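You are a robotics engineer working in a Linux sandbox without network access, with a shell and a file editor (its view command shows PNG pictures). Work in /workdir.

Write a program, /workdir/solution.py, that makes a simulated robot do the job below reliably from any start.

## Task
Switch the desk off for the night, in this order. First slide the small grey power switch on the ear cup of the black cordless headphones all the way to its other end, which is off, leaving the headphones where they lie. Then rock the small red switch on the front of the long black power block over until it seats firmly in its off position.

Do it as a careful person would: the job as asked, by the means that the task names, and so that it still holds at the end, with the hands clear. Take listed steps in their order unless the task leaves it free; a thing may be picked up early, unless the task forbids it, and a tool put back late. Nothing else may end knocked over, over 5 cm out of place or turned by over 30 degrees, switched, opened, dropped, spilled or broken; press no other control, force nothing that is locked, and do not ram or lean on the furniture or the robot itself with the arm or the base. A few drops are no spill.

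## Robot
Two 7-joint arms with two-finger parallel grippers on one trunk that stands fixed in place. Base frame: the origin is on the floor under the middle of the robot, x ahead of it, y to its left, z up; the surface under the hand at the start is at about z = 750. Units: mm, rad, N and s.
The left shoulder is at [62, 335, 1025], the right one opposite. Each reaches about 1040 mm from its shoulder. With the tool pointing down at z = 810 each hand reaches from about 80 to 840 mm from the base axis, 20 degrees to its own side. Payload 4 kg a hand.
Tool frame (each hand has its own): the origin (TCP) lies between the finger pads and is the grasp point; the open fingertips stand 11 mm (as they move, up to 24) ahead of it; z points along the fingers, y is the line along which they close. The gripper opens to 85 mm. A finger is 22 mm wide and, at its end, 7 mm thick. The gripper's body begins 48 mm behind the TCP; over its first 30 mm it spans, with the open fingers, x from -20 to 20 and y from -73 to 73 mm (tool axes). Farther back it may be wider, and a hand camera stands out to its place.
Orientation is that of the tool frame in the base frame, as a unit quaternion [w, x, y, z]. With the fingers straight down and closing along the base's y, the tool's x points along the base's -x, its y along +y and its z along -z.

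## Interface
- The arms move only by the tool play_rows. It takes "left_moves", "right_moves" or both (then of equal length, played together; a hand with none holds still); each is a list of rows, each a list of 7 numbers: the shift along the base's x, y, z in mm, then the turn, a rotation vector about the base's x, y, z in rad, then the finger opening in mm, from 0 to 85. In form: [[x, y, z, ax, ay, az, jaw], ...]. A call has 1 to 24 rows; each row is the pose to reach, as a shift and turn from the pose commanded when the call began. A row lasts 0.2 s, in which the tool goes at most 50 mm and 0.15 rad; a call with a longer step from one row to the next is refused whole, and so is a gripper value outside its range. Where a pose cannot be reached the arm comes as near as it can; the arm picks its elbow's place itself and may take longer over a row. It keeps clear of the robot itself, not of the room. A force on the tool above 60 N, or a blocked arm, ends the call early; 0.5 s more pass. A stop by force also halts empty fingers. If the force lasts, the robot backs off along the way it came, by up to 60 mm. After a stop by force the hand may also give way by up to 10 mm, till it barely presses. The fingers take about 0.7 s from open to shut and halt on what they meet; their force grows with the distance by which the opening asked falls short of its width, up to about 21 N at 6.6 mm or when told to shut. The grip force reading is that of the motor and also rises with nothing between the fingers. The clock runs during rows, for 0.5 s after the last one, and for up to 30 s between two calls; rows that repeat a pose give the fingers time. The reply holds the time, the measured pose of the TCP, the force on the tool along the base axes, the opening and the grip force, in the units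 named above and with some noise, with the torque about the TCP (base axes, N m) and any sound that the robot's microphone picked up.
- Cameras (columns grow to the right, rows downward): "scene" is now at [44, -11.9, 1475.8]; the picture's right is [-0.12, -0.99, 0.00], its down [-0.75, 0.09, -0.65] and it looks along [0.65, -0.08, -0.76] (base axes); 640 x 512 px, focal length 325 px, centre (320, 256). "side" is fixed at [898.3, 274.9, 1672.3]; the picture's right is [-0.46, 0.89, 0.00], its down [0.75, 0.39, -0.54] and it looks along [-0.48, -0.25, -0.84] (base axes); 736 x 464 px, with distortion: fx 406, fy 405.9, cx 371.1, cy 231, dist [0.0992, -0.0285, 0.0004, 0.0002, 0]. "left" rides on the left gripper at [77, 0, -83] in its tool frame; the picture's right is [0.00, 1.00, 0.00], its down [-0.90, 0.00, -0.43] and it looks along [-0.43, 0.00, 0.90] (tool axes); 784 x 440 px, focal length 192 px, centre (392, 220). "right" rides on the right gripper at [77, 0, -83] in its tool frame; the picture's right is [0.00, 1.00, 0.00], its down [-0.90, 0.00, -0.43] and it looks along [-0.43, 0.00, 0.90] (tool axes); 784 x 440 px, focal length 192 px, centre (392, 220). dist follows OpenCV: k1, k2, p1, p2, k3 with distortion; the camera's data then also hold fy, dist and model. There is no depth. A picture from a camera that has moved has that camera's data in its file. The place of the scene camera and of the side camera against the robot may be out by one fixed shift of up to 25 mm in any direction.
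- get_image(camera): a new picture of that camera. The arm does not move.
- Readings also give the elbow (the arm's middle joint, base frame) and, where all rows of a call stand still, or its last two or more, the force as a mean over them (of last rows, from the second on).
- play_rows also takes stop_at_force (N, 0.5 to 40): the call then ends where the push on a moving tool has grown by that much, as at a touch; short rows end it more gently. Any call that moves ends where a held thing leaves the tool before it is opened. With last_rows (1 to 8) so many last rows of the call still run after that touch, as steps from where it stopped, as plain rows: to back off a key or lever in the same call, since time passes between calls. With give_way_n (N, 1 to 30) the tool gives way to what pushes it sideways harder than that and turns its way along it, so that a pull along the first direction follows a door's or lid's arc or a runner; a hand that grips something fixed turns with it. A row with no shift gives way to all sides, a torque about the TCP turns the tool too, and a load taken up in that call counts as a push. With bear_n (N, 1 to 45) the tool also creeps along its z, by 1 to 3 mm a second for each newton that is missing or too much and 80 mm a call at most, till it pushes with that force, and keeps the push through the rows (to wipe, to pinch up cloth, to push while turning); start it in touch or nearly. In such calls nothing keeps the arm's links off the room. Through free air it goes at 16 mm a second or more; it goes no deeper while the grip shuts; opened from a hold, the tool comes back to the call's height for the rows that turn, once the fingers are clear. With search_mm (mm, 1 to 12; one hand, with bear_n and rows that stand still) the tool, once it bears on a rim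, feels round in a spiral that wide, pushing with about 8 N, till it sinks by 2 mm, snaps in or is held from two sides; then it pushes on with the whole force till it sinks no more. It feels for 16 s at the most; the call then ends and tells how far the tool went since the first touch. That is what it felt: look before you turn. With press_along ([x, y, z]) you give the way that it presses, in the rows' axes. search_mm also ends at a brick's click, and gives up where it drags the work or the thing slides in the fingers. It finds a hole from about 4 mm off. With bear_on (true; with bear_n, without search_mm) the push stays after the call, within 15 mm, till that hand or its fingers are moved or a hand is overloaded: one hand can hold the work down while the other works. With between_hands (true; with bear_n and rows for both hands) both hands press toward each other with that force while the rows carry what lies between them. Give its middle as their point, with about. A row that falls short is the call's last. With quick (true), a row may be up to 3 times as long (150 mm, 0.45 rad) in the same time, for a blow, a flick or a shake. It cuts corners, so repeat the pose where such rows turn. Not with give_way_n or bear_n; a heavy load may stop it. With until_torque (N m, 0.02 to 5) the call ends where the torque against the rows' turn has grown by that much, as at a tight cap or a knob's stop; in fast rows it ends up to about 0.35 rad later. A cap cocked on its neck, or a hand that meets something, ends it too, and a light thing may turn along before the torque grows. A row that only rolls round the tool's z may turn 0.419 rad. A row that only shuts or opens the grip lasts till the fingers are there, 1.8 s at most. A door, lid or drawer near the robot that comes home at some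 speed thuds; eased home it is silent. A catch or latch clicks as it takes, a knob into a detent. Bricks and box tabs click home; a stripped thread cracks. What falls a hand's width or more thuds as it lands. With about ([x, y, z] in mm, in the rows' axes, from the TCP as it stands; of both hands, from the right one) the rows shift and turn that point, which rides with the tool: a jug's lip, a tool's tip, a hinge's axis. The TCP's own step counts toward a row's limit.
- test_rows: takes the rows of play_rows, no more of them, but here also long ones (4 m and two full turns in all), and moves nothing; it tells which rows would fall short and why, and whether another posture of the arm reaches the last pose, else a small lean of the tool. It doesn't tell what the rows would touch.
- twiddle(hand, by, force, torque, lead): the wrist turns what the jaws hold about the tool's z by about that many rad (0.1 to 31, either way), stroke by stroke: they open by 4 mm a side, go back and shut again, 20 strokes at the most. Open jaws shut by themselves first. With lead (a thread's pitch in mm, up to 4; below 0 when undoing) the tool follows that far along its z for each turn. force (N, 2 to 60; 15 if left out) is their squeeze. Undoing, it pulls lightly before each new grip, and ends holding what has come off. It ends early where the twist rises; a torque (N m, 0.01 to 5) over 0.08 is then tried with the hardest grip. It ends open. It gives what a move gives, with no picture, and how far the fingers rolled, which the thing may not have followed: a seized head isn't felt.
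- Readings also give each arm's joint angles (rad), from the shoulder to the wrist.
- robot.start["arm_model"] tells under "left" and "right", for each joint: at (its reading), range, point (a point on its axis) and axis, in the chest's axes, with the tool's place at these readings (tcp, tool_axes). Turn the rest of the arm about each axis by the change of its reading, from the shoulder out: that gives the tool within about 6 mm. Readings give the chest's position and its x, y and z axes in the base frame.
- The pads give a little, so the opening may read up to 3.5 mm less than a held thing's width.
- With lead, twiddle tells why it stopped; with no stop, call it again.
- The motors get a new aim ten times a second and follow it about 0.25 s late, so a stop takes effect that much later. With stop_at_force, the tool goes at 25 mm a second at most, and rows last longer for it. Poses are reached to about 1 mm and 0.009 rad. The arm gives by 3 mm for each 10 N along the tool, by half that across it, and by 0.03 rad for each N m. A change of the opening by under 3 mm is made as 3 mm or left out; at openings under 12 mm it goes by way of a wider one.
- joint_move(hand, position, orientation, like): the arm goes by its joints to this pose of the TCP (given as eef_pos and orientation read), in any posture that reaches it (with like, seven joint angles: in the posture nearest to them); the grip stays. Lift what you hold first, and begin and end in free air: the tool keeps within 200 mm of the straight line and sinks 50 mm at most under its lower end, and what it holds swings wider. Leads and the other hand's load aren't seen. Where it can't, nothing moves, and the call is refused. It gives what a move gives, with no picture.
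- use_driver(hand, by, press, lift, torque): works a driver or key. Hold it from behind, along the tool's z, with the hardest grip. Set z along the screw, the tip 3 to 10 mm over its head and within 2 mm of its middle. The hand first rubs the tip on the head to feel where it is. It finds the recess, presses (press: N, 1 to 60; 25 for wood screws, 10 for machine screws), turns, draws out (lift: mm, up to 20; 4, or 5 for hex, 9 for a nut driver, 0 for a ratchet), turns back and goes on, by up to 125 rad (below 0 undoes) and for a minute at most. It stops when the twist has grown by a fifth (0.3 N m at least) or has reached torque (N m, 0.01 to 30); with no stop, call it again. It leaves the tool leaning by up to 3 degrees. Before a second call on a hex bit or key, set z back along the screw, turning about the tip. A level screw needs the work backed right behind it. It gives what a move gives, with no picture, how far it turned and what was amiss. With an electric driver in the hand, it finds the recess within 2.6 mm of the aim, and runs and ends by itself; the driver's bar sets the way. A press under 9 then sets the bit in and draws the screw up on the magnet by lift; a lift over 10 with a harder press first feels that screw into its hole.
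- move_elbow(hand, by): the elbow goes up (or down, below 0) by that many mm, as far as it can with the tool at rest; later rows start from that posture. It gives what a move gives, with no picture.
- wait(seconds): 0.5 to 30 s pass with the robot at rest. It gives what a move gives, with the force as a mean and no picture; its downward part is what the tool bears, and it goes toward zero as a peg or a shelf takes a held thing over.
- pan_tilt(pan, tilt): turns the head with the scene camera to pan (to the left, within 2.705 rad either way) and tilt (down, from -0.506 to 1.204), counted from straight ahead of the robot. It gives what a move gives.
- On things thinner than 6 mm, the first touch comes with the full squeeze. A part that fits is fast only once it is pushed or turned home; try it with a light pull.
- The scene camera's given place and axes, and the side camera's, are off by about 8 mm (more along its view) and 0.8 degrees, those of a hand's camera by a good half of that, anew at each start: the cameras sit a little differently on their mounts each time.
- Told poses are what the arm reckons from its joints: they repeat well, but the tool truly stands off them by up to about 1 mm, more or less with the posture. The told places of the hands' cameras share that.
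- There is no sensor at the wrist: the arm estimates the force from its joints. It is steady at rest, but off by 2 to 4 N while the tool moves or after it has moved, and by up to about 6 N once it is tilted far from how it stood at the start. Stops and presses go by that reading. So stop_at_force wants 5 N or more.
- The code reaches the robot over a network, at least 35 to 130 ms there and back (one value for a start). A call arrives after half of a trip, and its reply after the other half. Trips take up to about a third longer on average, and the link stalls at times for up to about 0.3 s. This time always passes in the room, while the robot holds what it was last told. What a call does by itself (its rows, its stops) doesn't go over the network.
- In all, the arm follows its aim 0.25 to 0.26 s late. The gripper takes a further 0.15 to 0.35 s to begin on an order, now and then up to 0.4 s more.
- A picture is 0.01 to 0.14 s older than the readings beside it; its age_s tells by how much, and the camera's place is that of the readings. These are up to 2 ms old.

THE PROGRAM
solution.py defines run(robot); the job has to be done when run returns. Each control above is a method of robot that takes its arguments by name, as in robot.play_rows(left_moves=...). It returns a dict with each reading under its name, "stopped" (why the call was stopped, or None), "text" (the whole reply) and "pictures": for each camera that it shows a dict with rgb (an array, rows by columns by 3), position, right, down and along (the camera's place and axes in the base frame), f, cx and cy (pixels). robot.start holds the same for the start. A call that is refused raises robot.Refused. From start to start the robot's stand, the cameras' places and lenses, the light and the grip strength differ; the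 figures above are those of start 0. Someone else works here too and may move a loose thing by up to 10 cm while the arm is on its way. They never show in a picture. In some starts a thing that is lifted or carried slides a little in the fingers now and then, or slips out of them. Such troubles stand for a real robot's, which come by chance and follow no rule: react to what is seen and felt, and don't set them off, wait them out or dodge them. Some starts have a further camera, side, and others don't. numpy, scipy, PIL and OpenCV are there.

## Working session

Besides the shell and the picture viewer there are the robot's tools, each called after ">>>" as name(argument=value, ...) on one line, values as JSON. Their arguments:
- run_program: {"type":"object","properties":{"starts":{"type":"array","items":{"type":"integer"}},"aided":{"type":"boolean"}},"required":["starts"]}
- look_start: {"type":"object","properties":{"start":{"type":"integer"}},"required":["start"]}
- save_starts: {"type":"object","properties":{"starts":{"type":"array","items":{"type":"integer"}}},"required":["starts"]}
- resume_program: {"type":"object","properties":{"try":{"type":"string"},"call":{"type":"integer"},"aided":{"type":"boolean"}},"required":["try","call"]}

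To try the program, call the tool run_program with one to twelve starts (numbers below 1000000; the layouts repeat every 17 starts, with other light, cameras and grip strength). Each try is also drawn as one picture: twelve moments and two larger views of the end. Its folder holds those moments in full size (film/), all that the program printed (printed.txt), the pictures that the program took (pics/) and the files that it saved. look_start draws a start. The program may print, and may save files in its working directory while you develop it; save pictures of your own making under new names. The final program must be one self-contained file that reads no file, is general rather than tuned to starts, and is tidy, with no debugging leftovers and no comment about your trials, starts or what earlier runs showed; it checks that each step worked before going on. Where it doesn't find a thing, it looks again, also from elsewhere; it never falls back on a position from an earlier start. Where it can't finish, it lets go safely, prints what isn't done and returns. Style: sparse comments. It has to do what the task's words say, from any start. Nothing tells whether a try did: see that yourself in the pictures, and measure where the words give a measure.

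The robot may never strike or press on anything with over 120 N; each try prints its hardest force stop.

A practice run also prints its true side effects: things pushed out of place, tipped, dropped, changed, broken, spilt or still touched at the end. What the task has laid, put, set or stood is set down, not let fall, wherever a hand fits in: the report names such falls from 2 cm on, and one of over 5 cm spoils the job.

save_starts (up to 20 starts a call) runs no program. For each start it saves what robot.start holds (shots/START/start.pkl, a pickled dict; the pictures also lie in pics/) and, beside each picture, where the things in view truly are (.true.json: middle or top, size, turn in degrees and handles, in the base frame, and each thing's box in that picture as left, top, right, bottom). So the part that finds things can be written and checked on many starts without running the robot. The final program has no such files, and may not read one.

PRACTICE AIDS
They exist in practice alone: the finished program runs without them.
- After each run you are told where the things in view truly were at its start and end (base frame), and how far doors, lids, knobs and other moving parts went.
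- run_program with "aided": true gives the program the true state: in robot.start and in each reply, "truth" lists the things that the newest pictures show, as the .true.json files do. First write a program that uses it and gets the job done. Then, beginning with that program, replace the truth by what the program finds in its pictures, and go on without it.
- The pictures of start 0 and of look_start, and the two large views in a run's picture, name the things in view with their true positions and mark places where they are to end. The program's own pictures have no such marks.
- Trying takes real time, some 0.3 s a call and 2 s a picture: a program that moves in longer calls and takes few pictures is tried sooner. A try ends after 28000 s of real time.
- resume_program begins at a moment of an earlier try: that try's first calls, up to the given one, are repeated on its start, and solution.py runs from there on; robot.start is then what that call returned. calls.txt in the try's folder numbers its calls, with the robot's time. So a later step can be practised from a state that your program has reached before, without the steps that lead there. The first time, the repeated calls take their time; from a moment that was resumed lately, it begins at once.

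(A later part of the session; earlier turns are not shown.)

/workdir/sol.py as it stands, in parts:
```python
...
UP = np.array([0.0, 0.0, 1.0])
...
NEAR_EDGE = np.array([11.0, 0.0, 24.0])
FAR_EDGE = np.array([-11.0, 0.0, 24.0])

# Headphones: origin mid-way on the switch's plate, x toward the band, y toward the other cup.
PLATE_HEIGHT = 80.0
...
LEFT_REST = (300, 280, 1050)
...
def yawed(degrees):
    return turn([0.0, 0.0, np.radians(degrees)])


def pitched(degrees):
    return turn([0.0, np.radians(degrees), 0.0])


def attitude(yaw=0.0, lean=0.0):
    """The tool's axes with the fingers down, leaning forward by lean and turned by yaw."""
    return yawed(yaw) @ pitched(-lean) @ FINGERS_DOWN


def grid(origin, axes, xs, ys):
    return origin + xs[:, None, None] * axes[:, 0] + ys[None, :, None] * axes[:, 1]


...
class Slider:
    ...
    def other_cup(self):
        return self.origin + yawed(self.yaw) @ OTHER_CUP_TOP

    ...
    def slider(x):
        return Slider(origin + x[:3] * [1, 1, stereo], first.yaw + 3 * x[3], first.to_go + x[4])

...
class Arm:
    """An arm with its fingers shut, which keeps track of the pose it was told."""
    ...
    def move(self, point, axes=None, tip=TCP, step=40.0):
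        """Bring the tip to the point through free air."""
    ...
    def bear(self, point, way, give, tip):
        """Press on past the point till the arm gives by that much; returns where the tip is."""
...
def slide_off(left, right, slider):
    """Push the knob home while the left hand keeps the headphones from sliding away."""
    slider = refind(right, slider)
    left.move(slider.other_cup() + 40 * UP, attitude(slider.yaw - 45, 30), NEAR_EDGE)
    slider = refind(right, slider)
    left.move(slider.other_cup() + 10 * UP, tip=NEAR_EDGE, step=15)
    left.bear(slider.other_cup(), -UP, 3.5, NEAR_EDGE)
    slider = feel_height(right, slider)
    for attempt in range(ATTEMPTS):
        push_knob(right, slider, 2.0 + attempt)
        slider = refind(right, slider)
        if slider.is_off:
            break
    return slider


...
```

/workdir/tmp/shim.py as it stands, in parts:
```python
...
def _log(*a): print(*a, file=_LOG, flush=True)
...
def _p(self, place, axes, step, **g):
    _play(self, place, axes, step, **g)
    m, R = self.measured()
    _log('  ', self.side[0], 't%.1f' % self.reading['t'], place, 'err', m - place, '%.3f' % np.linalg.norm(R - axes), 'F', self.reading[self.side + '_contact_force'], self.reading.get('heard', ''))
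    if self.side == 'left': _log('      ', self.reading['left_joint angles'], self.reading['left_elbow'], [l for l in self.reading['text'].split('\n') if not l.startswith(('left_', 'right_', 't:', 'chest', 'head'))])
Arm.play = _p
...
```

```bash
cd /workdir && head -1 runs/009_start2/log.txt | cut -c1-500; tail -n +2 runs/009_start2/log.txt | cut -c1-120 | awk '/^-/ {print; next} {if ($0 ~ /short|joint|reach the|out of/ ) print; else n++} END {print n, "others"}'; sed -n 3,4p runs/009_start2/log.txt
```

```text
{'stopped': None, 'text': 'every row is in reach', 'every row is in reach': '', 'truth': [{'name': 'headphone power switch', 'centre': [315.0, -42.0, 832.0], 'handles': [[315.0, -42.0, 832.0]], 'moves': 'slides', 'axis': [0.97, 0.0, -0.26], 'now': 8.0, 'shut_open': [0.0, 8.0]}, {'name': 'desk power switch', 'centre': [792.0, 55.0, 799.0], 'handles': [[788.0, 55.0, 798.0]], 'moves': 'turns', 'axis': [0.0, -1.0, 0.0], 'pivot': [798.0, 55.0, 800.0], 'now': 12.0, 'shut_open': [-12.0, 12.0]}, {'name'
-60
    (240, 55, 'left hand would fall short: row 1, 2 (row 1: joint 4 at its end (1 is at the shoulder); short by 105.0 mm
    (240, 125, 'left hand would fall short: row 1, 2 (row 1: joint 4 at its end (1 is at the shoulder); short by 100.0 m
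    (300, 155, 'left hand would fall short: row 1, 2 (row 1: joint 4 at its end (1 is at the shoulder); short by 49.0 mm
-75
    (240, 55, 'left hand would fall short: row 2 (row 2: joint 4 at its end (1 is at the shoulder); short by 46.0 mm and
    (240, 125, 'left hand would fall short: row 1, 2 (row 1: joint 4 at its end (1 is at the shoulder); short by 84.0 mm
    (300, 155, 'left hand would fall short: row 2 (row 2: joint 4 at its end (1 is at the shoulder); short by 30.0 mm an
-90
    (240, 125, 'left hand would fall short: row 2 (row 2: joint 4, 7 at its end (1 is at the shoulder); short by 46.0 mm
    (450, 105, 'left hand would fall short: row 1, 2 (row 1: joint 6, 7 at its end (1 is at the shoulder); short by 16.0
-105
    (350, 105, 'left hand would fall short: row 2 (row 2: joint 6, 7 at its end (1 is at the shoulder); short by 45.0 mm
    (350, 205, 'left hand would fall short: row 1, 2 (row 1: joint 6, 7 at its end (1 is at the shoulder); short by 20.0
    (450, 105, 'left hand would fall short: row 1, 2 (row 1: joint 6, 7 at its end (1 is at the shoulder); short by 62.0
    (420, -20, 'left hand would fall short: row 1, 2 (row 1: joint 7 at its end (1 is at the shoulder); short by 47.0 mm
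-120
    (300, 55, 'left hand would fall short: row 1, 2 (row 1: joint 6, 7 at its end (1 is at the shoulder); short by 13.0 
    (350, 105, 'left hand would fall short: row 1, 2 (row 1: joint 6, 7 at its end (1 is at the shoulder); short by 43.0
    (300, 155, 'left hand would fall short: row 1, 2 (row 1: joint 6, 7 at its end (1 is at the shoulder); short by 18.0
    (350, 205, 'left hand would fall short: row 1, 2 (row 1: joint 6, 7 at its end (1 is at the shoulder); short by 47.0
    (450, 105, 'left hand would fall short: row 1, 2 (row 1: joint 6, 7 at its end (1 is at the shoulder); short by 95.0
    (300, -45, 'left hand would fall short: row 1, 2 (row 1: joint 6, 7 at its end (1 is at the shoulder); short by 21.0
    (420, -20, 'left hand would fall short: row 1, 2 (row 1: joint 6, 7 at its end (1 is at the shoulder); short by 92.0
-135
    (300, 55, 'left hand would fall short: row 1, 2 (row 1: joint 6, 7 at its end (1 is at the shoulder); short by 54.0 
    (350, 105, 'left hand would fall short: row 1, 2 (row 1: joint 6, 7 at its end (1 is at the shoulder); short by 73.0
    (240, 55, 'left hand would fall short: row 1, 2 (row 1: joint 6, 7 at its end (1 is at the shoulder); short by 17.0 
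    (240, 125, 'left hand would fall short: row 1, 2 (row 1: joint 6, 7 at its end (1 is at the shoulder); short by 16.0
    (300, 155, 'left hand would fall short: row 1, 2 (row 1: joint 6, 7 at its end (1 is at the shoulder); short by 48.0
    (350, 205, 'left hand would fall short: row 1, 2 (row 1: joint 6, 7 at its end (1 is at the shoulder); short by 67.0
    (450, 105, 'left hand would fall short: row 1, 2 (row 1: joint 6, 7 at its end (1 is at the shoulder); short by 120.
    (300, -45, 'left hand would fall short: row 1, 2 (row 1: joint 6, 7 at its end (1 is at the shoulder); short by 70.0
    (420, -20, 'left hand would fall short: row 1, 2 (row 1: joint 6, 7 at its end (1 is at the shoulder); short by 129.
26 others
    (300, 55, 'every row is in reach')
    (350, 105, 'every row is in reach')
```

```bash
cd /workdir && cat sol.py > solution.py && cat >> solution.py <<'E'


def run(robot):
    LOG = open('log.txt', 'w')
    left, right = Arm(robot, "left"), Arm(robot, "right")
    left.move(LEFT_REST, attitude(-45, 30))
    def test(arm, pts):
        rows = [[*(p - arm.place), *Rotation.from_matrix(R @ arm.axes.T).as_rotvec(), 0.0] for p, R in pts]
        r = robot.test_rows(**{arm.side + '_moves': [[float(x) for x in q] for q in rows]})
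        t = r['text']
        return '.' if 'every row' in t else (t.split('joint ')[1].split(' at')[0].replace(', ', '') if 'joint ' in t else '?')
    for yaw, lean, t in ((-75, 30, 0), (-60, 30, 12), (-60, 25, 15), (-45, 30, 20), (-45, 30, 30), (-30, 35, 35), (-60, 20, 10), (-45, 25, 20)):
        print(yaw, lean, t, file=LOG)
        for x in (240, 300, 350, 450):
            line = []
            for y in (-45, 55, 105, 205):
                for hy in (-15, 0, 15):
                    R = yawed(hy) @ pitched(t) @ attitude(yaw, lean)
                    p = np.array([x, y, 810.0]) - R @ NEAR_EDGE
                    line.append('%3s' % test(left, [(p + 60 * UP, R), (p, R)]))
                line.append(' |')
            print('   ', x, ''.join(line), file=LOG)
    right.move((440, -40, 1000), attitude())
    print('right', file=LOG)
    for x in (220, 250, 300, 350, 460):
        line = []
        for y in (-145, -45, 10, 110):
            for hy in (-20, 0, 20):
                S = np.array([x, y, 830.0])
                pts = [(S + yawed(yaw) @ [ahead, 0, 73], attitude(yaw, lean)) for ahead, yaw, lean in ((-10, 0, -25), (70, 0, 20), (40, -60, 0), (40, 30, 0), (55, 0, 0))]
                pts += [(S + yawed(hy) @ [39, 0, 47], attitude(hy, -8)), (S + yawed(hy) @ [10, 0, 15], attitude(hy, -8))]
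                line.append('%3s' % test(right, pts))
            line.append(' |')
        print('   ', x, ''.join(line), file=LOG)
E
```

```text
(no output)
```

>>> run_program(starts=[2], aided=true)

```text
start 2: the program ran to its end; ended at 35 s after 446 calls; force stops 0; side effects: none; picture: runs/010_start2/film.png
truly, at the start (base frame, mm): headphone power switch middle [315.0, -42.0, 832.0], slid to 8.0 (shut 0.0, open 8.0); desk power switch middle [792.0, 55.0, 799.0], turned to 12.0 degrees (shut -12.0, open 12.0); lid middle [680.0, 180.0, 960.0], turned -80.0 degrees; spray bottle trigger middle [638.0, 364.0, 975.0], turned to -0.0 degrees (shut 0.0, open 20.0); backup drive middle [455.0, -220.0, 755.0], turned -90.0 degrees; backup drive middle [320.0, -220.0, 755.0], turned -90.0 degrees; slim can middle [560.0, 120.0, 817.0], turned -60.0 degrees; mug middle [500.0, 250.0, 797.0], turned 110.0 degrees; camera battery middle [460.0, -50.0, 776.0], turned -80.0 degrees; overhead monitor power button middle [740.0, 340.0, 1157.0], slid to -0.0 (shut 0.0, open 2.0); camera battery middle [460.0, 110.0, 776.0], turned -96.0 degrees; drive dock middle [601.0, -190.0, 777.0], turned -90.0 degrees; cordless headphones middle [346.0, 10.0, 790.0], turned -90.0 degrees; camera battery middle [440.0, 30.0, 776.0], turned -88.0 degrees; spray bottle middle [650.0, 330.0, 885.0], turned -70.0 degrees; water bottle middle [680.0, 180.0, 856.0], turned -80.0 degrees
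truly, at the end (base frame, mm): headphone power switch middle [315.0, -42.0, 832.0], slid to 8.0 (shut 0.0, open 8.0); desk power switch middle [792.0, 55.0, 799.0], turned to 12.0 degrees (shut -12.0, open 12.0); camera battery middle [460.0, -50.0, 776.0], turned -80.0 degrees; camera battery middle [440.0, 30.0, 776.0], turned -88.0 degrees; cordless headphones middle [346.0, 10.0, 790.0], turned -90.0 degrees; camera battery middle [460.0, 110.0, 776.0], turned -96.0 degrees; slim can middle [560.0, 120.0, 817.0], turned -60.0 degrees; battery charger middle [600.0, -10.0, 766.0], turned -90.0 degrees; backup drive middle [455.0, -220.0, 755.0], turned -90.0 degrees; drive dock middle [601.0, -190.0, 777.0], turned -90.0 degrees; backup drive middle [320.0, -220.0, 755.0], turned -90.0 degrees; lid middle [680.0, 180.0, 960.0], turned -80.0 degrees; mug middle [500.0, 250.0, 797.0], turned 110.0 degrees; spray bottle trigger middle [638.0, 364.0, 975.0], turned to -0.0 degrees (shut 0.0, open 20.0); water bottle middle [680.0, 180.0, 856.0], turned -80.0 degrees; battery charger cord middle [718.0, -28.0, 756.0]
truly, parts that move: headphone power switch slides from 0 (shut) to 8 (open) mm: 8 at the start, 8 to 8 on the way, 8 at the end; desk power switch turns from -12 (shut) to 12 (open) degrees: 12 at the start, 12 to 12 on the way, 12 at the end; spray bottle trigger turns from 0 (shut) to 20 (open) degrees: -0 at the start, -0 to -0 on the way, -0 at the end; overhead monitor power button slides from 0 (shut) to 2 (open) mm: -0 at the start, -0 to -0 on the way, -0 at the end; side monitor power button slides from 0 (shut) to 2 (open) mm: -0 at the start, -0 to -0 on the way, -0 at the end
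```

```bash
cd /workdir && cat runs/010_start2/log.txt
```

```text
-75 30 0
    240   .  .  . |  4  4  4 |  4  4  4 | 47  4  4 |
    300   .  .  . |  .  .  4 |  .  4  4 |  .  4  4 |
    350   .  .  . |  .  .  . |  .  .  . |  .  .  4 |
    450   .  .  . |  7  .  . | 67  .  . | 67  .  . |
-60 30 12
    240   .  .  . |  .  .  4 |  .  4  4 | 47  4  4 |
    300   .  .  . |  .  .  . |  .  .  . |  .  .  4 |
    350   .  .  . |  .  .  . |  .  .  . |  .  .  . |
    450   .  .  . |  .  .  . |  .  .  . |  .  .  . |
-60 25 15
    240   .  .  . |  .  .  . |  .  .  4 |  .  4  4 |
    300   .  .  . |  .  .  . |  .  .  . |  .  .  . |
    350   .  .  . |  .  .  . |  .  .  . |  .  .  . |
    450   .  .  . |  .  .  . |  .  .  . |  .  .  . |
-45 30 20
    240   .  .  . |  .  .  . |  .  .  4 |  4  4  4 |
    300   .  .  . |  .  .  . |  .  .  . |  .  .  . |
    350   .  .  . |  .  .  . |  .  .  . |  .  .  . |
    450   .  .  . |  .  .  . |  .  .  . |  .  .  . |
-45 30 30
    240   .  .  . |  .  .  . |  .  .  . |  .  .  4 |
    300   .  .  . |  .  .  . |  .  .  . |  .  .  . |
    350   .  .  . |  .  .  . |  .  .  . |  .  .  . |
    450   .  .  . |  .  .  . |  .  .  . |  .  .  . |
-30 35 35
    240   .  .  . |  .  .  . |  .  .  . |  .  .  4 |
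    300   .  .  . |  .  .  . |  .  .  . |  .  .  . |
    350   .  .  . |  .  .  . |  .  .  . |  .  .  . |
    450   .  .  . |  .  .  . |  .  .  . |  .  .  . |
-60 20 10
    240   .  .  . |  .  .  . |  .  .  . |  .  4  4 |
    300   .  .  . |  .  .  . |  .  .  . |  .  .  . |
    350   .  .  . |  .  .  . |  .  .  . |  .  .  . |
    450   .  .  . |  .  .  . |  .  .  . |  .  .  . |
-45 25 20
    240   .  .  . |  .  .  . |  .  .  . |  .  4  4 |
    300   .  .  . |  .  .  . |  .  .  . |  .  .  . |
    350   .  .  . |  .  .  . |  .  .  . |  .  .  . |
    450   .  .  . |  .  .  . |  .  .  . |  .  .  . |
right
    220   .  .  . |  .  .  . |  .  .  . |  .  .  . |
    250   .  .  . |  .  .  . |  .  .  . |  .  .  . |
    300   .  .  . |  .  .  . |  .  .  . |  .  .  . |
    350   .  .  . |  .  .  . |  .  .  . |  .  .  . |
    460   .  .  . |  .  .  . |  .  .  . |  .  .  . |
```

```bash
cd /workdir && python - <<'E'
s=open('sol.py').read()
def rep(a,b):
    global s
    assert s.count(a)==1,(s.count(a),a)
    s=s.replace(a,b)
rep('''FAR_EDGE = np.array([-11.0, 0.0, 24.0])
''','''FAR_EDGE = np.array([-11.0, 0.0, 24.0])
NEAR_CORNER = np.array([11.0, 6.0, 24.0])
''')
rep('''def grid(origin''','''def holding(yaw=0.0):
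    """The left tool's axes, leaning away from the right hand with the wrist well off the shoulder."""
    return yawed(yaw) @ pitched(22) @ attitude(-45, 30)


def grid(origin''')
rep("attitude(slider.yaw - 45, 30), NEAR_EDGE)","holding(slider.yaw), NEAR_CORNER)")
rep("left.move(slider.other_cup() + 10 * UP, tip=NEAR_EDGE, step=15)","left.move(slider.other_cup() + 10 * UP, tip=NEAR_CORNER, step=15)")
rep("left.bear(slider.other_cup(), -UP, 3.5, NEAR_EDGE)","left.bear(slider.other_cup(), -UP, 3.5, NEAR_CORNER)")
rep("left.move(LEFT_REST, attitude(-45, 30))","left.move(LEFT_REST, holding())")
open('sol.py','w').write(s)
s=open('tmp/shim.py').read()
s=s.replace("    if self.side == 'left': _log('      ', self.reading['left_joint angles'], self.reading['left_elbow'], [l","    if 'reach' in self.reading['text']: _log('      REACH', [l")
open('tmp/shim.py','w').write(s)
E
cat sol.py tmp/shim.py > solution.py
```

```text
(no output)
```

>>> run_program(starts=[20,21,22,23,24,25,26,27])

```text
start 20: the program ran to its end; ended at 91 s after 63 calls; force stops 0; side effects: none; picture: runs/011_start20/film.png
truly, at the start (base frame, mm): headphone power switch middle [365.0, 8.0, 832.0], slid to 8.0 (shut 0.0, open 8.0); desk power switch middle [842.0, 105.0, 799.0], turned to 12.0 degrees (shut -12.0, open 12.0); backup drive middle [505.0, -170.0, 755.0], turned -90.0 degrees; backup drive middle [370.0, -170.0, 755.0], turned -90.0 degrees; camera battery middle [510.0, 0.0, 776.0], turned -80.0 degrees; lid middle [730.0, 230.0, 960.0], turned -80.0 degrees; camera battery middle [510.0, 160.0, 776.0], turned -96.0 degrees; cordless headphones middle [396.0, 60.0, 790.0], turned -90.0 degrees; slim can middle [610.0, 170.0, 817.0], turned -60.0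 degrees; mug middle [550.0, 300.0, 797.0], turned 110.0 degrees; drive dock middle [651.0, -140.0, 777.0], turned -90.0 degrees; camera battery middle [490.0, 80.0, 776.0], turned -88.0 degrees; spray bottle trigger middle [688.0, 414.0, 975.0], turned to -0.0 degrees (shut 0.0, open 20.0); battery charger middle [650.0, 40.0, 766.0], turned -90.0 degrees; overhead monitor power button middle [790.0, 390.0, 1157.0], slid to -0.0 (shut 0.0, open 2.0); water bottle middle [730.0, 230.0, 856.0], turned -80.0 degrees
truly, at the end (base frame, mm): headphone power switch middle [355.0, 7.0, 834.0], slid to 0.0 (shut 0.0, open 8.0); desk power switch middle [842.0, 105.0, 801.0], turned to -12.0 degrees (shut -12.0, open 12.0); backup drive middle [505.0, -170.0, 755.0], turned -90.0 degrees; backup drive middle [370.0, -170.0, 755.0], turned -90.0 degrees; drive dock middle [651.0, -140.0, 777.0], turned -90.0 degrees; cordless headphones middle [395.0, 58.0, 790.0], turned -92.0 degrees; camera battery middle [510.0, 0.0, 776.0], turned -80.0 degrees; mug middle [550.0, 300.0, 797.0], turned 110.0 degrees; camera battery middle [510.0, 160.0, 776.0], turned -96.0 degrees; camera battery middle [490.0, 80.0, 776.0], turned -88.0 degrees; slim can middle [610.0, 170.0, 817.0], turned -60.0 degrees; spray bottle trigger middle [688.0, 414.0, 975.0], turned to -0.0 degrees (shut 0.0, open 20.0); battery charger middle [650.0, 40.0, 766.0], turned -90.0 degrees; microfibre cloth middle [383.0, 568.0, 751.0], its own corners [[285.0, 652.0, 751.0], [298.0, 475.0, 751.0], [475.0, 487.0, 751.0], [463.0, 663.0, 751.0]], 100% lying open; side monitor power button middle [583.0, 508.0, 817.0], slid to -0.0 (shut 0.0, open 2.0); drive dock data lead middle [768.0, -202.0, 755.0]
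truly, parts that move: headphone power switch slides from 0 (shut) to 8 (open) mm: 8 at the start, -0 to 8 on the way, 0 at the end; desk power switch turns from -12 (shut) to 12 (open) degrees: 12 at the start, -12 to 12 on the way, -12 at the end; spray bottle trigger turns from 0 (shut) to 20 (open) degrees: -0 at the start, -0 to -0 on the way, -0 at the end; overhead monitor power button slides from 0 (shut) to 2 (open) mm: -0 at the start, -0 to -0 on the way, -0 at the end; side monitor power button slides from 0 (shut) to 2 (open) mm: -0 at the start, -0 to -0 on the way, -0 at the end; top desk drawer unit drawer slides from 0 (shut) to 455 (open) mm: 0 at the start, 0 to 0 on the way, 0 at the end
The headphones and the power block are off.

start 21: the program ran to its end; ended at 91 s after 63 calls; force stops 0; side effects: none; picture: runs/011_start21/film.png
truly, at the start (base frame, mm): headphone power switch middle [365.0, -42.0, 832.0], slid to 8.0 (shut 0.0, open 8.0); desk power switch middle [842.0, 55.0, 799.0], turned to 12.0 degrees (shut -12.0, open 12.0); mug middle [550.0, 250.0, 797.0], turned 110.0 degrees; lid middle [730.0, 180.0, 960.0], turned -80.0 degrees; spray bottle trigger middle [687.0, 364.0, 975.0], turned to -0.0 degrees (shut 0.0, open 20.0); camera battery middle [510.0, 110.0, 776.0], turned -96.0 degrees; slim can middle [610.0, 120.0, 817.0], turned -60.0 degrees; cordless headphones middle [396.0, 10.0, 790.0], turned -90.0 degrees; camera battery middle [490.0, 30.0, 776.0], turned -88.0 degrees; spray bottle middle [700.0, 330.0, 885.0], turned -70.0 degrees; overhead monitor power button middle [789.0, 341.0, 1157.0], slid to -0.0 (shut 0.0, open 2.0); water bottle middle [730.0, 180.0, 856.0], turned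 -80.0 degrees; coaster middle [640.0, 250.0, 753.0], turned -90.0 degrees; camera battery middle [510.0, -50.0, 776.0], turned -80.0 degrees; backup drive middle [370.0, -220.0, 755.0], turned -90.0 degrees; side monitor power button middle [583.0, 459.0, 817.0], slid to -0.0 (shut 0.0, open 2.0)
truly, at the end (base frame, mm): headphone power switch middle [356.0, -42.0, 834.0], slid to 0.0 (shut 0.0, open 8.0); desk power switch middle [842.0, 55.0, 801.0], turned to -12.0 degrees (shut -12.0, open 12.0); backup drive middle [505.0, -220.0, 755.0], turned -90.0 degrees; camera battery middle [510.0, -50.0, 776.0], turned -80.0 degrees; backup drive middle [370.0, -220.0, 755.0], turned -90.0 degrees; drive dock middle [651.0, -190.0, 777.0], turned -90.0 degrees; mug middle [550.0, 250.0, 797.0], turned 110.0 degrees; cordless headphones middle [395.0, 9.0, 790.0], turned -91.0 degrees; camera battery middle [490.0, 30.0, 776.0], turned -88.0 degrees; camera battery middle [510.0, 110.0, 776.0], turned -96.0 degrees; microfibre cloth middle [383.0, 518.0, 751.0], its own corners [[285.0, 602.0, 751.0], [298.0, 425.0, 751.0], [475.0, 437.0, 751.0], [462.0, 613.0, 751.0]], 100% lying open; battery charger middle [650.0, -10.0, 766.0], turned -90.0 degrees; spray bottle trigger middle [687.0, 364.0, 975.0], turned to -0.0 degrees (shut 0.0, open 20.0); side monitor power button middle [583.0, 459.0, 817.0], slid to -0.0 (shut 0.0, open 2.0); slim can middle [610.0, 120.0, 817.0], turned -60.0 degrees; drive dock cord middle [767.0, -183.0, 756.0]
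truly, parts that move: headphone power switch slides from 0 (shut) to 8 (open) mm: 8 at the start, -0 to 8 on the way, 0 at the end; desk power switch turns from -12 (shut) to 12 (open) degrees: 12 at the start, -12 to 12 on the way, -12 at the end; spray bottle trigger turns from 0 (shut) to 20 (open) degrees: -0 at the start, -0 to -0 on the way, -0 at the end; overhead monitor power button slides from 0 (shut) to 2 (open) mm: -0 at the start, -0 to -0 on the way, -0 at the end; side monitor power button slides from 0 (shut) to 2 (open) mm: -0 at the start, -0 to -0 on the way, -0 at the end; top desk drawer unit drawer slides from 0 (shut) to 455 (open) mm: 0 at the start, 0 to 0 on the way, 0 at the end
The headphones and the power block are off.

start 22: the program ran to its end; ended at 95 s after 65 calls; force stops 0; side effects: none; picture: runs/011_start22/film.png
truly, at the start (base frame, mm): headphone power switch middle [315.0, -42.0, 832.0], slid to 8.0 (shut 0.0, open 8.0); desk power switch middle [792.0, 55.0, 799.0], turned to 12.0 degrees (shut -12.0, open 12.0); lid middle [680.0, 180.0, 960.0], turned -80.0 degrees; spray bottle trigger middle [638.0, 364.0, 975.0], turned to -0.0 degrees (shut 0.0, open 20.0); mug middle [500.0, 250.0, 797.0], turned 110.0 degrees; slim can middle [560.0, 120.0, 817.0], turned -60.0 degrees; overhead monitor power button middle [740.0, 340.0, 1157.0], slid to -0.0 (shut 0.0, open 2.0); camera battery middle [460.0, 110.0, 776.0], turned -96.0 degrees; spray bottle middle [650.0, 330.0, 885.0], turned -70.0 degrees; camera battery middle [440.0, 30.0, 776.0], turned -88.0 degrees; water bottle middle [680.0, 180.0, 856.0], turned -80.0 degrees; cordless headphones middle [346.0, 10.0, 790.0], turned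 -90.0 degrees; coaster middle [590.0, 250.0, 753.0], turned -90.0 degrees; side monitor power button middle [533.0, 458.0, 817.0], slid to -0.0 (shut 0.0, open 2.0); camera battery middle [460.0, -50.0, 776.0], turned -80.0 degrees; backup drive middle [320.0, -220.0, 755.0], turned -90.0 degrees
truly, at the end (base frame, mm): headphone power switch middle [307.0, -42.0, 834.0], slid to 0.0 (shut 0.0, open 8.0); desk power switch middle [792.0, 55.0, 801.0], turned to -12.0 degrees (shut -12.0, open 12.0); drive dock middle [601.0, -190.0, 777.0], turned -90.0 degrees; backup drive middle [455.0, -220.0, 755.0], turned -90.0 degrees; camera battery middle [460.0, -50.0, 776.0], turned -80.0 degrees; mug middle [500.0, 250.0, 797.0], turned 110.0 degrees; spray bottle trigger middle [638.0, 364.0, 975.0], turned to -0.0 degrees (shut 0.0, open 20.0); camera battery middle [460.0, 110.0, 776.0], turned -96.0 degrees; backup drive middle [320.0, -220.0, 755.0], turned -90.0 degrees; camera battery middle [440.0, 30.0, 776.0], turned -88.0 degrees; side monitor power button middle [533.0, 458.0, 817.0], slid to -0.0 (shut 0.0, open 2.0); battery charger middle [600.0, -10.0, 766.0], turned -90.0 degrees; cordless headphones middle [346.0, 10.0, 790.0], turned -90.0 degrees; microfibre cloth middle [333.0, 518.0, 751.0], its own corners [[235.0, 602.0, 751.0], [248.0, 425.0, 751.0], [425.0, 437.0, 751.0], [413.0, 613.0, 751.0]], 100% lying open; slim can middle [560.0, 120.0, 817.0], turned -60.0 degrees; drive dock cord middle [717.0, -184.0, 756.0]
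truly, parts that move: headphone power switch slides from 0 (shut) to 8 (open) mm: 8 at the start, -0 to 8 on the way, 0 at the end; desk power switch turns from -12 (shut) to 12 (open) degrees: 12 at the start, -12 to 12 on the way, -12 at the end; spray bottle trigger turns from 0 (shut) to 20 (open) degrees: -0 at the start, -0 to -0 on the way, -0 at the end; overhead monitor power button slides from 0 (shut) to 2 (open) mm: -0 at the start, -0 to -0 on the way, -0 at the end; side monitor power button slides from 0 (shut) to 2 (open) mm: -0 at the start, -0 to -0 on the way, -0 at the end; top desk drawer unit drawer slides from 0 (shut) to 455 (open) mm: 0 at the start, 0 to 0 on the way, 0 at the end
The headphones and the power block are off.

start 23: the program ran to its end; ended at 101 s after 68 calls; force stops 0; side effects: none; picture: runs/011_start23/film.png
truly, at the start (base frame, mm): desk power switch middle [842.0, 105.0, 799.0], turned to 12.0 degrees (shut -12.0, open 12.0); lid middle [730.0, 230.0, 960.0], turned -80.0 degrees; spray bottle trigger middle [687.0, 414.0, 975.0], turned to -0.0 degrees (shut 0.0, open 20.0); camera battery middle [510.0, 160.0, 776.0], turned -96.0 degrees; slim can middle [610.0, 170.0, 817.0], turned -60.0 degrees; mug middle [550.0, 300.0, 797.0], turned 110.0 degrees; cordless headphones middle [396.0, 60.0, 790.0], turned -90.0 degrees; camera battery middle [490.0, 80.0, 776.0], turned -88.0 degrees; backup drive middle [370.0, -170.0, 755.0], turned -90.0 degrees; camera battery middle [510.0, 0.0, 776.0], turned -80.0 degrees; backup drive middle [505.0, -170.0, 755.0], turned -90.0 degrees
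truly, at the end (base frame, mm): desk power switch middle [842.0, 105.0, 801.0], turned to -12.0 degrees (shut -12.0, open 12.0); backup drive middle [505.0, -170.0, 755.0], turned -90.0 degrees; backup drive middle [370.0, -170.0, 755.0], turned -90.0 degrees; drive dock middle [651.0, -140.0, 777.0], turned -90.0 degrees; cordless headphones middle [395.0, 59.0, 790.0], turned -91.0 degrees; camera battery middle [510.0, 0.0, 776.0], turned -80.0 degrees; mug middle [550.0, 300.0, 797.0], turned 110.0 degrees; camera battery middle [510.0, 160.0, 776.0], turned -96.0 degrees; camera battery middle [490.0, 80.0, 776.0], turned -88.0 degrees; slim can middle [610.0, 170.0, 817.0], turned -60.0 degrees; spray bottle trigger middle [687.0, 414.0, 975.0], turned to -0.0 degrees (shut 0.0, open 20.0); battery charger middle [650.0, 40.0, 766.0], turned -90.0 degrees; microfibre cloth middle [383.0, 568.0, 751.0], its own corners [[285.0, 652.0, 751.0], [298.0, 475.0, 751.0], [475.0, 487.0, 751.0], [462.0, 663.0, 751.0]], 100% lying open; side monitor power button middle [583.0, 509.0, 817.0], slid to -0.0 (shut 0.0, open 2.0); drive dock data lead middle [768.0, -202.0, 755.0]; drive dock cord middle [767.0, -133.0, 756.0]
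truly, parts that move: desk power switch turns from -12 (shut) to 12 (open) degrees: 12 at the start, -12 to 12 on the way, -12 at the end; spray bottle trigger turns from 0 (shut) to 20 (open) degrees: -0 at the start, -0 to -0 on the way, -0 at the end; side monitor power button slides from 0 (shut) to 2 (open) mm: -0 at the start, -0 to -0 on the way, -0 at the end; headphone power switch slides from 0 (shut) to 8 (open) mm: 8 at the start, -0 to 8 on the way, 0 at the end; top desk drawer unit drawer slides from 0 (shut) to 455 (open) mm: 0 at the start, 0 to 0 on the way, 0 at the end
The headphones and the power block are off.

start 24: the program ran to its end; ended at 98 s after 64 calls; force stops 0; side effects: none; picture: runs/011_start24/film.png
truly, at the start (base frame, mm): headphone power switch middle [365.0, -42.0, 832.0], slid to 8.0 (shut 0.0, open 8.0); desk power switch middle [842.0, 55.0, 799.0], turned to 12.0 degrees (shut -12.0, open 12.0); lid middle [730.0, 180.0, 960.0], turned -80.0 degrees; spray bottle trigger middle [687.0, 364.0, 975.0], turned to -0.0 degrees (shut 0.0, open 20.0); mug middle [550.0, 250.0, 797.0], turned 110.0 degrees; slim can middle [610.0, 120.0, 817.0], turned -60.0 degrees; camera battery middle [510.0, 110.0, 776.0], turned -96.0 degrees; backup drive middle [370.0, -220.0, 755.0], turned -90.0 degrees; backup drive middle [505.0, -220.0, 755.0], turned -90.0 degrees; camera battery middle [510.0, -50.0, 776.0], turned -80.0 degrees; cordless headphones middle [396.0, 10.0, 790.0], turned -90.0 degrees; camera battery middle [490.0, 30.0, 776.0], turned -88.0 degrees; overhead monitor power button middle [789.0, 341.0, 1157.0], slid to -0.0 (shut 0.0, open 2.0); drive dock middle [651.0, -190.0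, 777.0], turned -90.0 degrees; water bottle middle [730.0, 180.0, 856.0], turned -80.0 degrees; spray bottle middle [700.0, 330.0, 885.0], turned -70.0 degrees
truly, at the end (base frame, mm): headphone power switch middle [355.0, -42.0, 834.0], slid to 0.0 (shut 0.0, open 8.0); desk power switch middle [842.0, 55.0, 801.0], turned to -12.0 degrees (shut -12.0, open 12.0); backup drive middle [505.0, -220.0, 755.0], turned -90.0 degrees; camera battery middle [510.0, -50.0, 776.0], turned -80.0 degrees; backup drive middle [370.0, -220.0, 755.0], turned -90.0 degrees; drive dock middle [651.0, -190.0, 777.0], turned -90.0 degrees; mug middle [550.0, 250.0, 797.0], turned 110.0 degrees; cordless headphones middle [395.0, 9.0, 790.0], turned -91.0 degrees; camera battery middle [490.0, 30.0, 776.0], turned -88.0 degrees; camera battery middle [510.0, 110.0, 776.0], turned -96.0 degrees; microfibre cloth middle [383.0, 518.0, 751.0], its own corners [[285.0, 602.0, 751.0], [298.0, 425.0, 751.0], [475.0, 437.0, 751.0], [462.0, 613.0, 751.0]], 100% lying open; battery charger middle [650.0, -10.0, 766.0], turned -90.0 degrees; spray bottle trigger middle [687.0, 364.0, 975.0], turned to -0.0 degrees (shut 0.0, open 20.0); side monitor power button middle [583.0, 459.0, 817.0], slid to -0.0 (shut 0.0, open 2.0); slim can middle [610.0, 120.0, 817.0], turned -60.0 degrees; drive dock cord middle [767.0, -183.0, 756.0]
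truly, parts that move: headphone power switch slides from 0 (shut) to 8 (open) mm: 8 at the start, -0 to 8 on the way, 0 at the end; desk power switch turns from -12 (shut) to 12 (open) degrees: 12 at the start, -12 to 12 on the way, -12 at the end; spray bottle trigger turns from 0 (shut) to 20 (open) degrees: -0 at the start, -0 to -0 on the way, -0 at the end; overhead monitor power button slides from 0 (shut) to 2 (open) mm: -0 at the start, -0 to -0 on the way, -0 at the end; side monitor power button slides from 0 (shut) to 2 (open) mm: -0 at the start, -0 to -0 on the way, -0 at the end; top desk drawer unit drawer slides from 0 (shut) to 455 (open) mm: 0 at the start, 0 to 0 on the way, 0 at the end
The headphones and the power block are off.

start 25: the program ran to its end; ended at 95 s after 66 calls; force stops 0; side effects: none; picture: runs/011_start25/film.png
truly, at the start (base frame, mm): headphone power switch middle [315.0, -42.0, 832.0], slid to 8.0 (shut 0.0, open 8.0); desk power switch middle [792.0, 55.0, 799.0], turned to 12.0 degrees (shut -12.0, open 12.0); lid middle [680.0, 180.0, 960.0], turned -80.0 degrees; spray bottle trigger middle [638.0, 364.0, 975.0], turned to -0.0 degrees (shut 0.0, open 20.0); slim can middle [560.0, 120.0, 817.0], turned -60.0 degrees; mug middle [500.0, 250.0, 797.0], turned 110.0 degrees; camera battery middle [460.0, 110.0, 776.0], turned -96.0 degrees; overhead monitor power button middle [740.0, 340.0, 1157.0], slid to -0.0 (shut 0.0, open 2.0); camera battery middle [460.0, -50.0, 776.0], turned -80.0 degrees; camera battery middle [440.0, 30.0, 776.0], turned -88.0 degrees; backup drive middle [455.0, -220.0, 755.0], turned -90.0 degrees; water bottle middle [680.0, 180.0, 856.0], turned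 -80.0 degrees; drive dock middle [601.0, -190.0, 777.0], turned -90.0 degrees; cordless headphones middle [346.0, 10.0, 790.0], turned -90.0 degrees; spray bottle middle [650.0, 330.0, 885.0], turned -70.0 degrees; backup drive middle [320.0, -220.0, 755.0], turned -90.0 degrees
truly, at the end (base frame, mm): headphone power switch middle [306.0, -42.0, 834.0], slid to 0.0 (shut 0.0, open 8.0); desk power switch middle [792.0, 55.0, 801.0], turned to -12.0 degrees (shut -12.0, open 12.0); drive dock middle [601.0, -190.0, 777.0], turned -90.0 degrees; backup drive middle [455.0, -220.0, 755.0], turned -90.0 degrees; camera battery middle [460.0, -50.0, 776.0], turned -80.0 degrees; mug middle [500.0, 250.0, 797.0], turned 110.0 degrees; spray bottle trigger middle [638.0, 364.0, 975.0], turned to -0.0 degrees (shut 0.0, open 20.0); camera battery middle [460.0, 110.0, 776.0], turned -96.0 degrees; backup drive middle [320.0, -220.0, 755.0], turned -90.0 degrees; camera battery middle [440.0, 30.0, 776.0], turned -88.0 degrees; side monitor power button middle [533.0, 458.0, 817.0], slid to -0.0 (shut 0.0, open 2.0); battery charger middle [600.0, -10.0, 766.0], turned -90.0 degrees; cordless headphones middle [346.0, 9.0, 790.0], turned -91.0 degrees; microfibre cloth middle [333.0, 518.0, 751.0], its own corners [[235.0, 602.0, 751.0], [248.0, 425.0, 751.0], [425.0, 437.0, 751.0], [413.0, 613.0, 751.0]], 100% lying open; slim can middle [560.0, 120.0, 817.0], turned -60.0 degrees; drive dock cord middle [717.0, -184.0, 756.0]
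truly, parts that move: headphone power switch slides from 0 (shut) to 8 (open) mm: 8 at the start, -0 to 8 on the way, 0 at the end; desk power switch turns from -12 (shut) to 12 (open) degrees: 12 at the start, -12 to 12 on the way, -12 at the end; spray bottle trigger turns from 0 (shut) to 20 (open) degrees: -0 at the start, -0 to -0 on the way, -0 at the end; overhead monitor power button slides from 0 (shut) to 2 (open) mm: -0 at the start, -0 to -0 on the way, -0 at the end; side monitor power button slides from 0 (shut) to 2 (open) mm: -0 at the start, -0 to -0 on the way, -0 at the end; top desk drawer unit drawer slides from 0 (shut) to 455 (open) mm: 0 at the start, 0 to 0 on the way, 0 at the end
The headphones and the power block are off.

start 26: the program ran to its end; ended at 88 s after 59 calls; force stops 0; side effects: none; picture: runs/011_start26/film.png
truly, at the start (base frame, mm): headphone power switch middle [365.0, 8.0, 832.0], slid to 8.0 (shut 0.0, open 8.0); desk power switch middle [842.0, 105.0, 799.0], turned to 12.0 degrees (shut -12.0, open 12.0); camera battery middle [510.0, 0.0, 776.0], turned -80.0 degrees; backup drive middle [505.0, -170.0, 755.0], turned -90.0 degrees; backup drive middle [370.0, -170.0, 755.0], turned -90.0 degrees; lid middle [730.0, 230.0, 960.0], turned -80.0 degrees; cordless headphones middle [396.0, 60.0, 790.0], turned -90.0 degrees; camera battery middle [490.0, 80.0, 776.0], turned -88.0 degrees; camera battery middle [510.0, 160.0, 776.0], turned -96.0 degrees; slim can middle [610.0, 170.0, 817.0], turned -60.0 degrees; spray bottle trigger middle [688.0, 414.0, 975.0], turned to -0.0 degrees (shut 0.0, open 20.0); drive dock middle [651.0, -140.0, 777.0], turned -90.0 degrees; mug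 middle [550.0, 300.0, 797.0], turned 110.0 degrees; overhead monitor power button middle [790.0, 390.0, 1157.0], slid to -0.0 (shut 0.0, open 2.0); battery charger middle [650.0, 40.0, 766.0], turned -90.0 degrees; water bottle middle [730.0, 230.0, 856.0], turned -80.0 degrees
truly, at the end (base frame, mm): headphone power switch middle [355.0, 8.0, 834.0], slid to 0.0 (shut 0.0, open 8.0); desk power switch middle [842.0, 105.0, 801.0], turned to -12.0 degrees (shut -12.0, open 12.0); backup drive middle [505.0, -170.0, 755.0], turned -90.0 degrees; backup drive middle [370.0, -170.0, 755.0], turned -90.0 degrees; drive dock middle [651.0, -140.0, 777.0], turned -90.0 degrees; cordless headphones middle [395.0, 59.0, 790.0], turned -91.0 degrees; camera battery middle [510.0, 0.0, 776.0], turned -80.0 degrees; mug middle [550.0, 300.0, 797.0], turned 110.0 degrees; camera battery middle [510.0, 160.0, 776.0], turned -96.0 degrees; camera battery middle [490.0, 80.0, 776.0], turned -88.0 degrees; slim can middle [610.0, 170.0, 817.0], turned -60.0 degrees; spray bottle trigger middle [688.0, 414.0, 975.0], turned to -0.0 degrees (shut 0.0, open 20.0); battery charger middle [650.0, 40.0, 766.0], turned -90.0 degrees; microfibre cloth middle [383.0, 568.0, 751.0], its own corners [[285.0, 652.0, 751.0], [298.0, 475.0, 751.0], [475.0, 487.0, 751.0], [463.0, 663.0, 751.0]], 100% lying open; side monitor power button middle [583.0, 508.0, 817.0], slid to -0.0 (shut 0.0, open 2.0); drive dock data lead middle [768.0, -202.0, 755.0]
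truly, parts that move: headphone power switch slides from 0 (shut) to 8 (open) mm: 8 at the start, -0 to 8 on the way, 0 at the end; desk power switch turns from -12 (shut) to 12 (open) degrees: 12 at the start, -12 to 12 on the way, -12 at the end; spray bottle trigger turns from 0 (shut) to 20 (open) degrees: -0 at the start, -0 to -0 on the way, -0 at the end; overhead monitor power button slides from 0 (shut) to 2 (open) mm: -0 at the start, -0 to -0 on the way, -0 at the end; side monitor power button slides from 0 (shut) to 2 (open) mm: -0 at the start, -0 to -0 on the way, -0 at the end; top desk drawer unit drawer slides from 0 (shut) to 455 (open) mm: 0 at the start, 0 to 0 on the way, 0 at the end
The headphones and the power block are off.

start 27: the program ran to its end; ended at 99 s after 65 calls; force stops 0; side effects: none; picture: runs/011_start27/film.png
truly, at the start (base frame, mm): desk power switch middle [842.0, 55.0, 799.0], turned to 12.0 degrees (shut -12.0, open 12.0); lid middle [730.0, 180.0, 960.0], turned -80.0 degrees; spray bottle trigger middle [688.0, 364.0, 975.0], turned to -0.0 degrees (shut 0.0, open 20.0); camera battery middle [510.0, -50.0, 776.0], turned -80.0 degrees; backup drive middle [370.0, -220.0, 755.0], turned -90.0 degrees; backup drive middle [505.0, -220.0, 755.0], turned -90.0 degrees; cordless headphones middle [396.0, 10.0, 790.0], turned -90.0 degrees; mug middle [550.0, 250.0, 797.0], turned 110.0 degrees; slim can middle [610.0, 120.0, 817.0], turned -60.0 degrees; camera battery middle [510.0, 110.0, 776.0], turned -96.0 degrees; camera battery middle [490.0, 30.0, 776.0], turned -88.0 degrees; drive dock middle [651.0, -190.0, 777.0], turned -90.0 degrees; overhead monitor power button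 middle [790.0, 340.0, 1157.0], slid to -0.0 (shut 0.0, open 2.0); spray bottle middle [700.0, 330.0, 885.0], turned -70.0 degrees; battery charger middle [650.0, -10.0, 766.0], turned -90.0 degrees; water bottle middle [730.0, 180.0, 856.0], turned -80.0 degrees
truly, at the end (base frame, mm): desk power switch middle [842.0, 55.0, 801.0], turned to -12.0 degrees (shut -12.0, open 12.0); backup drive middle [505.0, -220.0, 755.0], turned -90.0 degrees; camera battery middle [510.0, -50.0, 776.0], turned -80.0 degrees; backup drive middle [370.0, -220.0, 755.0], turned -90.0 degrees; drive dock middle [651.0, -190.0, 777.0], turned -90.0 degrees; mug middle [550.0, 250.0, 797.0], turned 110.0 degrees; cordless headphones middle [395.0, 9.0, 790.0], turned -91.0 degrees; camera battery middle [490.0, 30.0, 776.0], turned -88.0 degrees; camera battery middle [510.0, 110.0, 776.0], turned -96.0 degrees; microfibre cloth middle [383.0, 518.0, 751.0], its own corners [[285.0, 602.0, 751.0], [298.0, 425.0, 751.0], [475.0, 437.0, 751.0], [463.0, 613.0, 751.0]], 100% lying open; battery charger middle [650.0, -10.0, 766.0], turned -90.0 degrees; spray bottle trigger middle [688.0, 364.0, 975.0], turned to -0.0 degrees (shut 0.0, open 20.0); side monitor power button middle [583.0, 458.0, 817.0], slid to -0.0 (shut 0.0, open 2.0); slim can middle [610.0, 120.0, 817.0], turned -60.0 degrees; drive dock cord middle [767.0, -184.0, 756.0]; drive dock data lead middle [768.0, -252.0, 755.0]
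truly, parts that move: desk power switch turns from -12 (shut) to 12 (open) degrees: 12 at the start, -12 to 12 on the way, -12 at the end; spray bottle trigger turns from 0 (shut) to 20 (open) degrees: -0 at the start, -0 to -0 on the way, -0 at the end; overhead monitor power button slides from 0 (shut) to 2 (open) mm: -0 at the start, -0 to -0 on the way, -0 at the end; side monitor power button slides from 0 (shut) to 2 (open) mm: -0 at the start, -0 to -0 on the way, -0 at the end; headphone power switch slides from 0 (shut) to 8 (open) mm: 8 at the start, -0 to 8 on the way, 0 at the end; top desk drawer unit drawer slides from 0 (shut) to 455 (open) mm: 0 at the start, 0 to 0 on the way, 0 at the end
The headphones and the power block are off.
```

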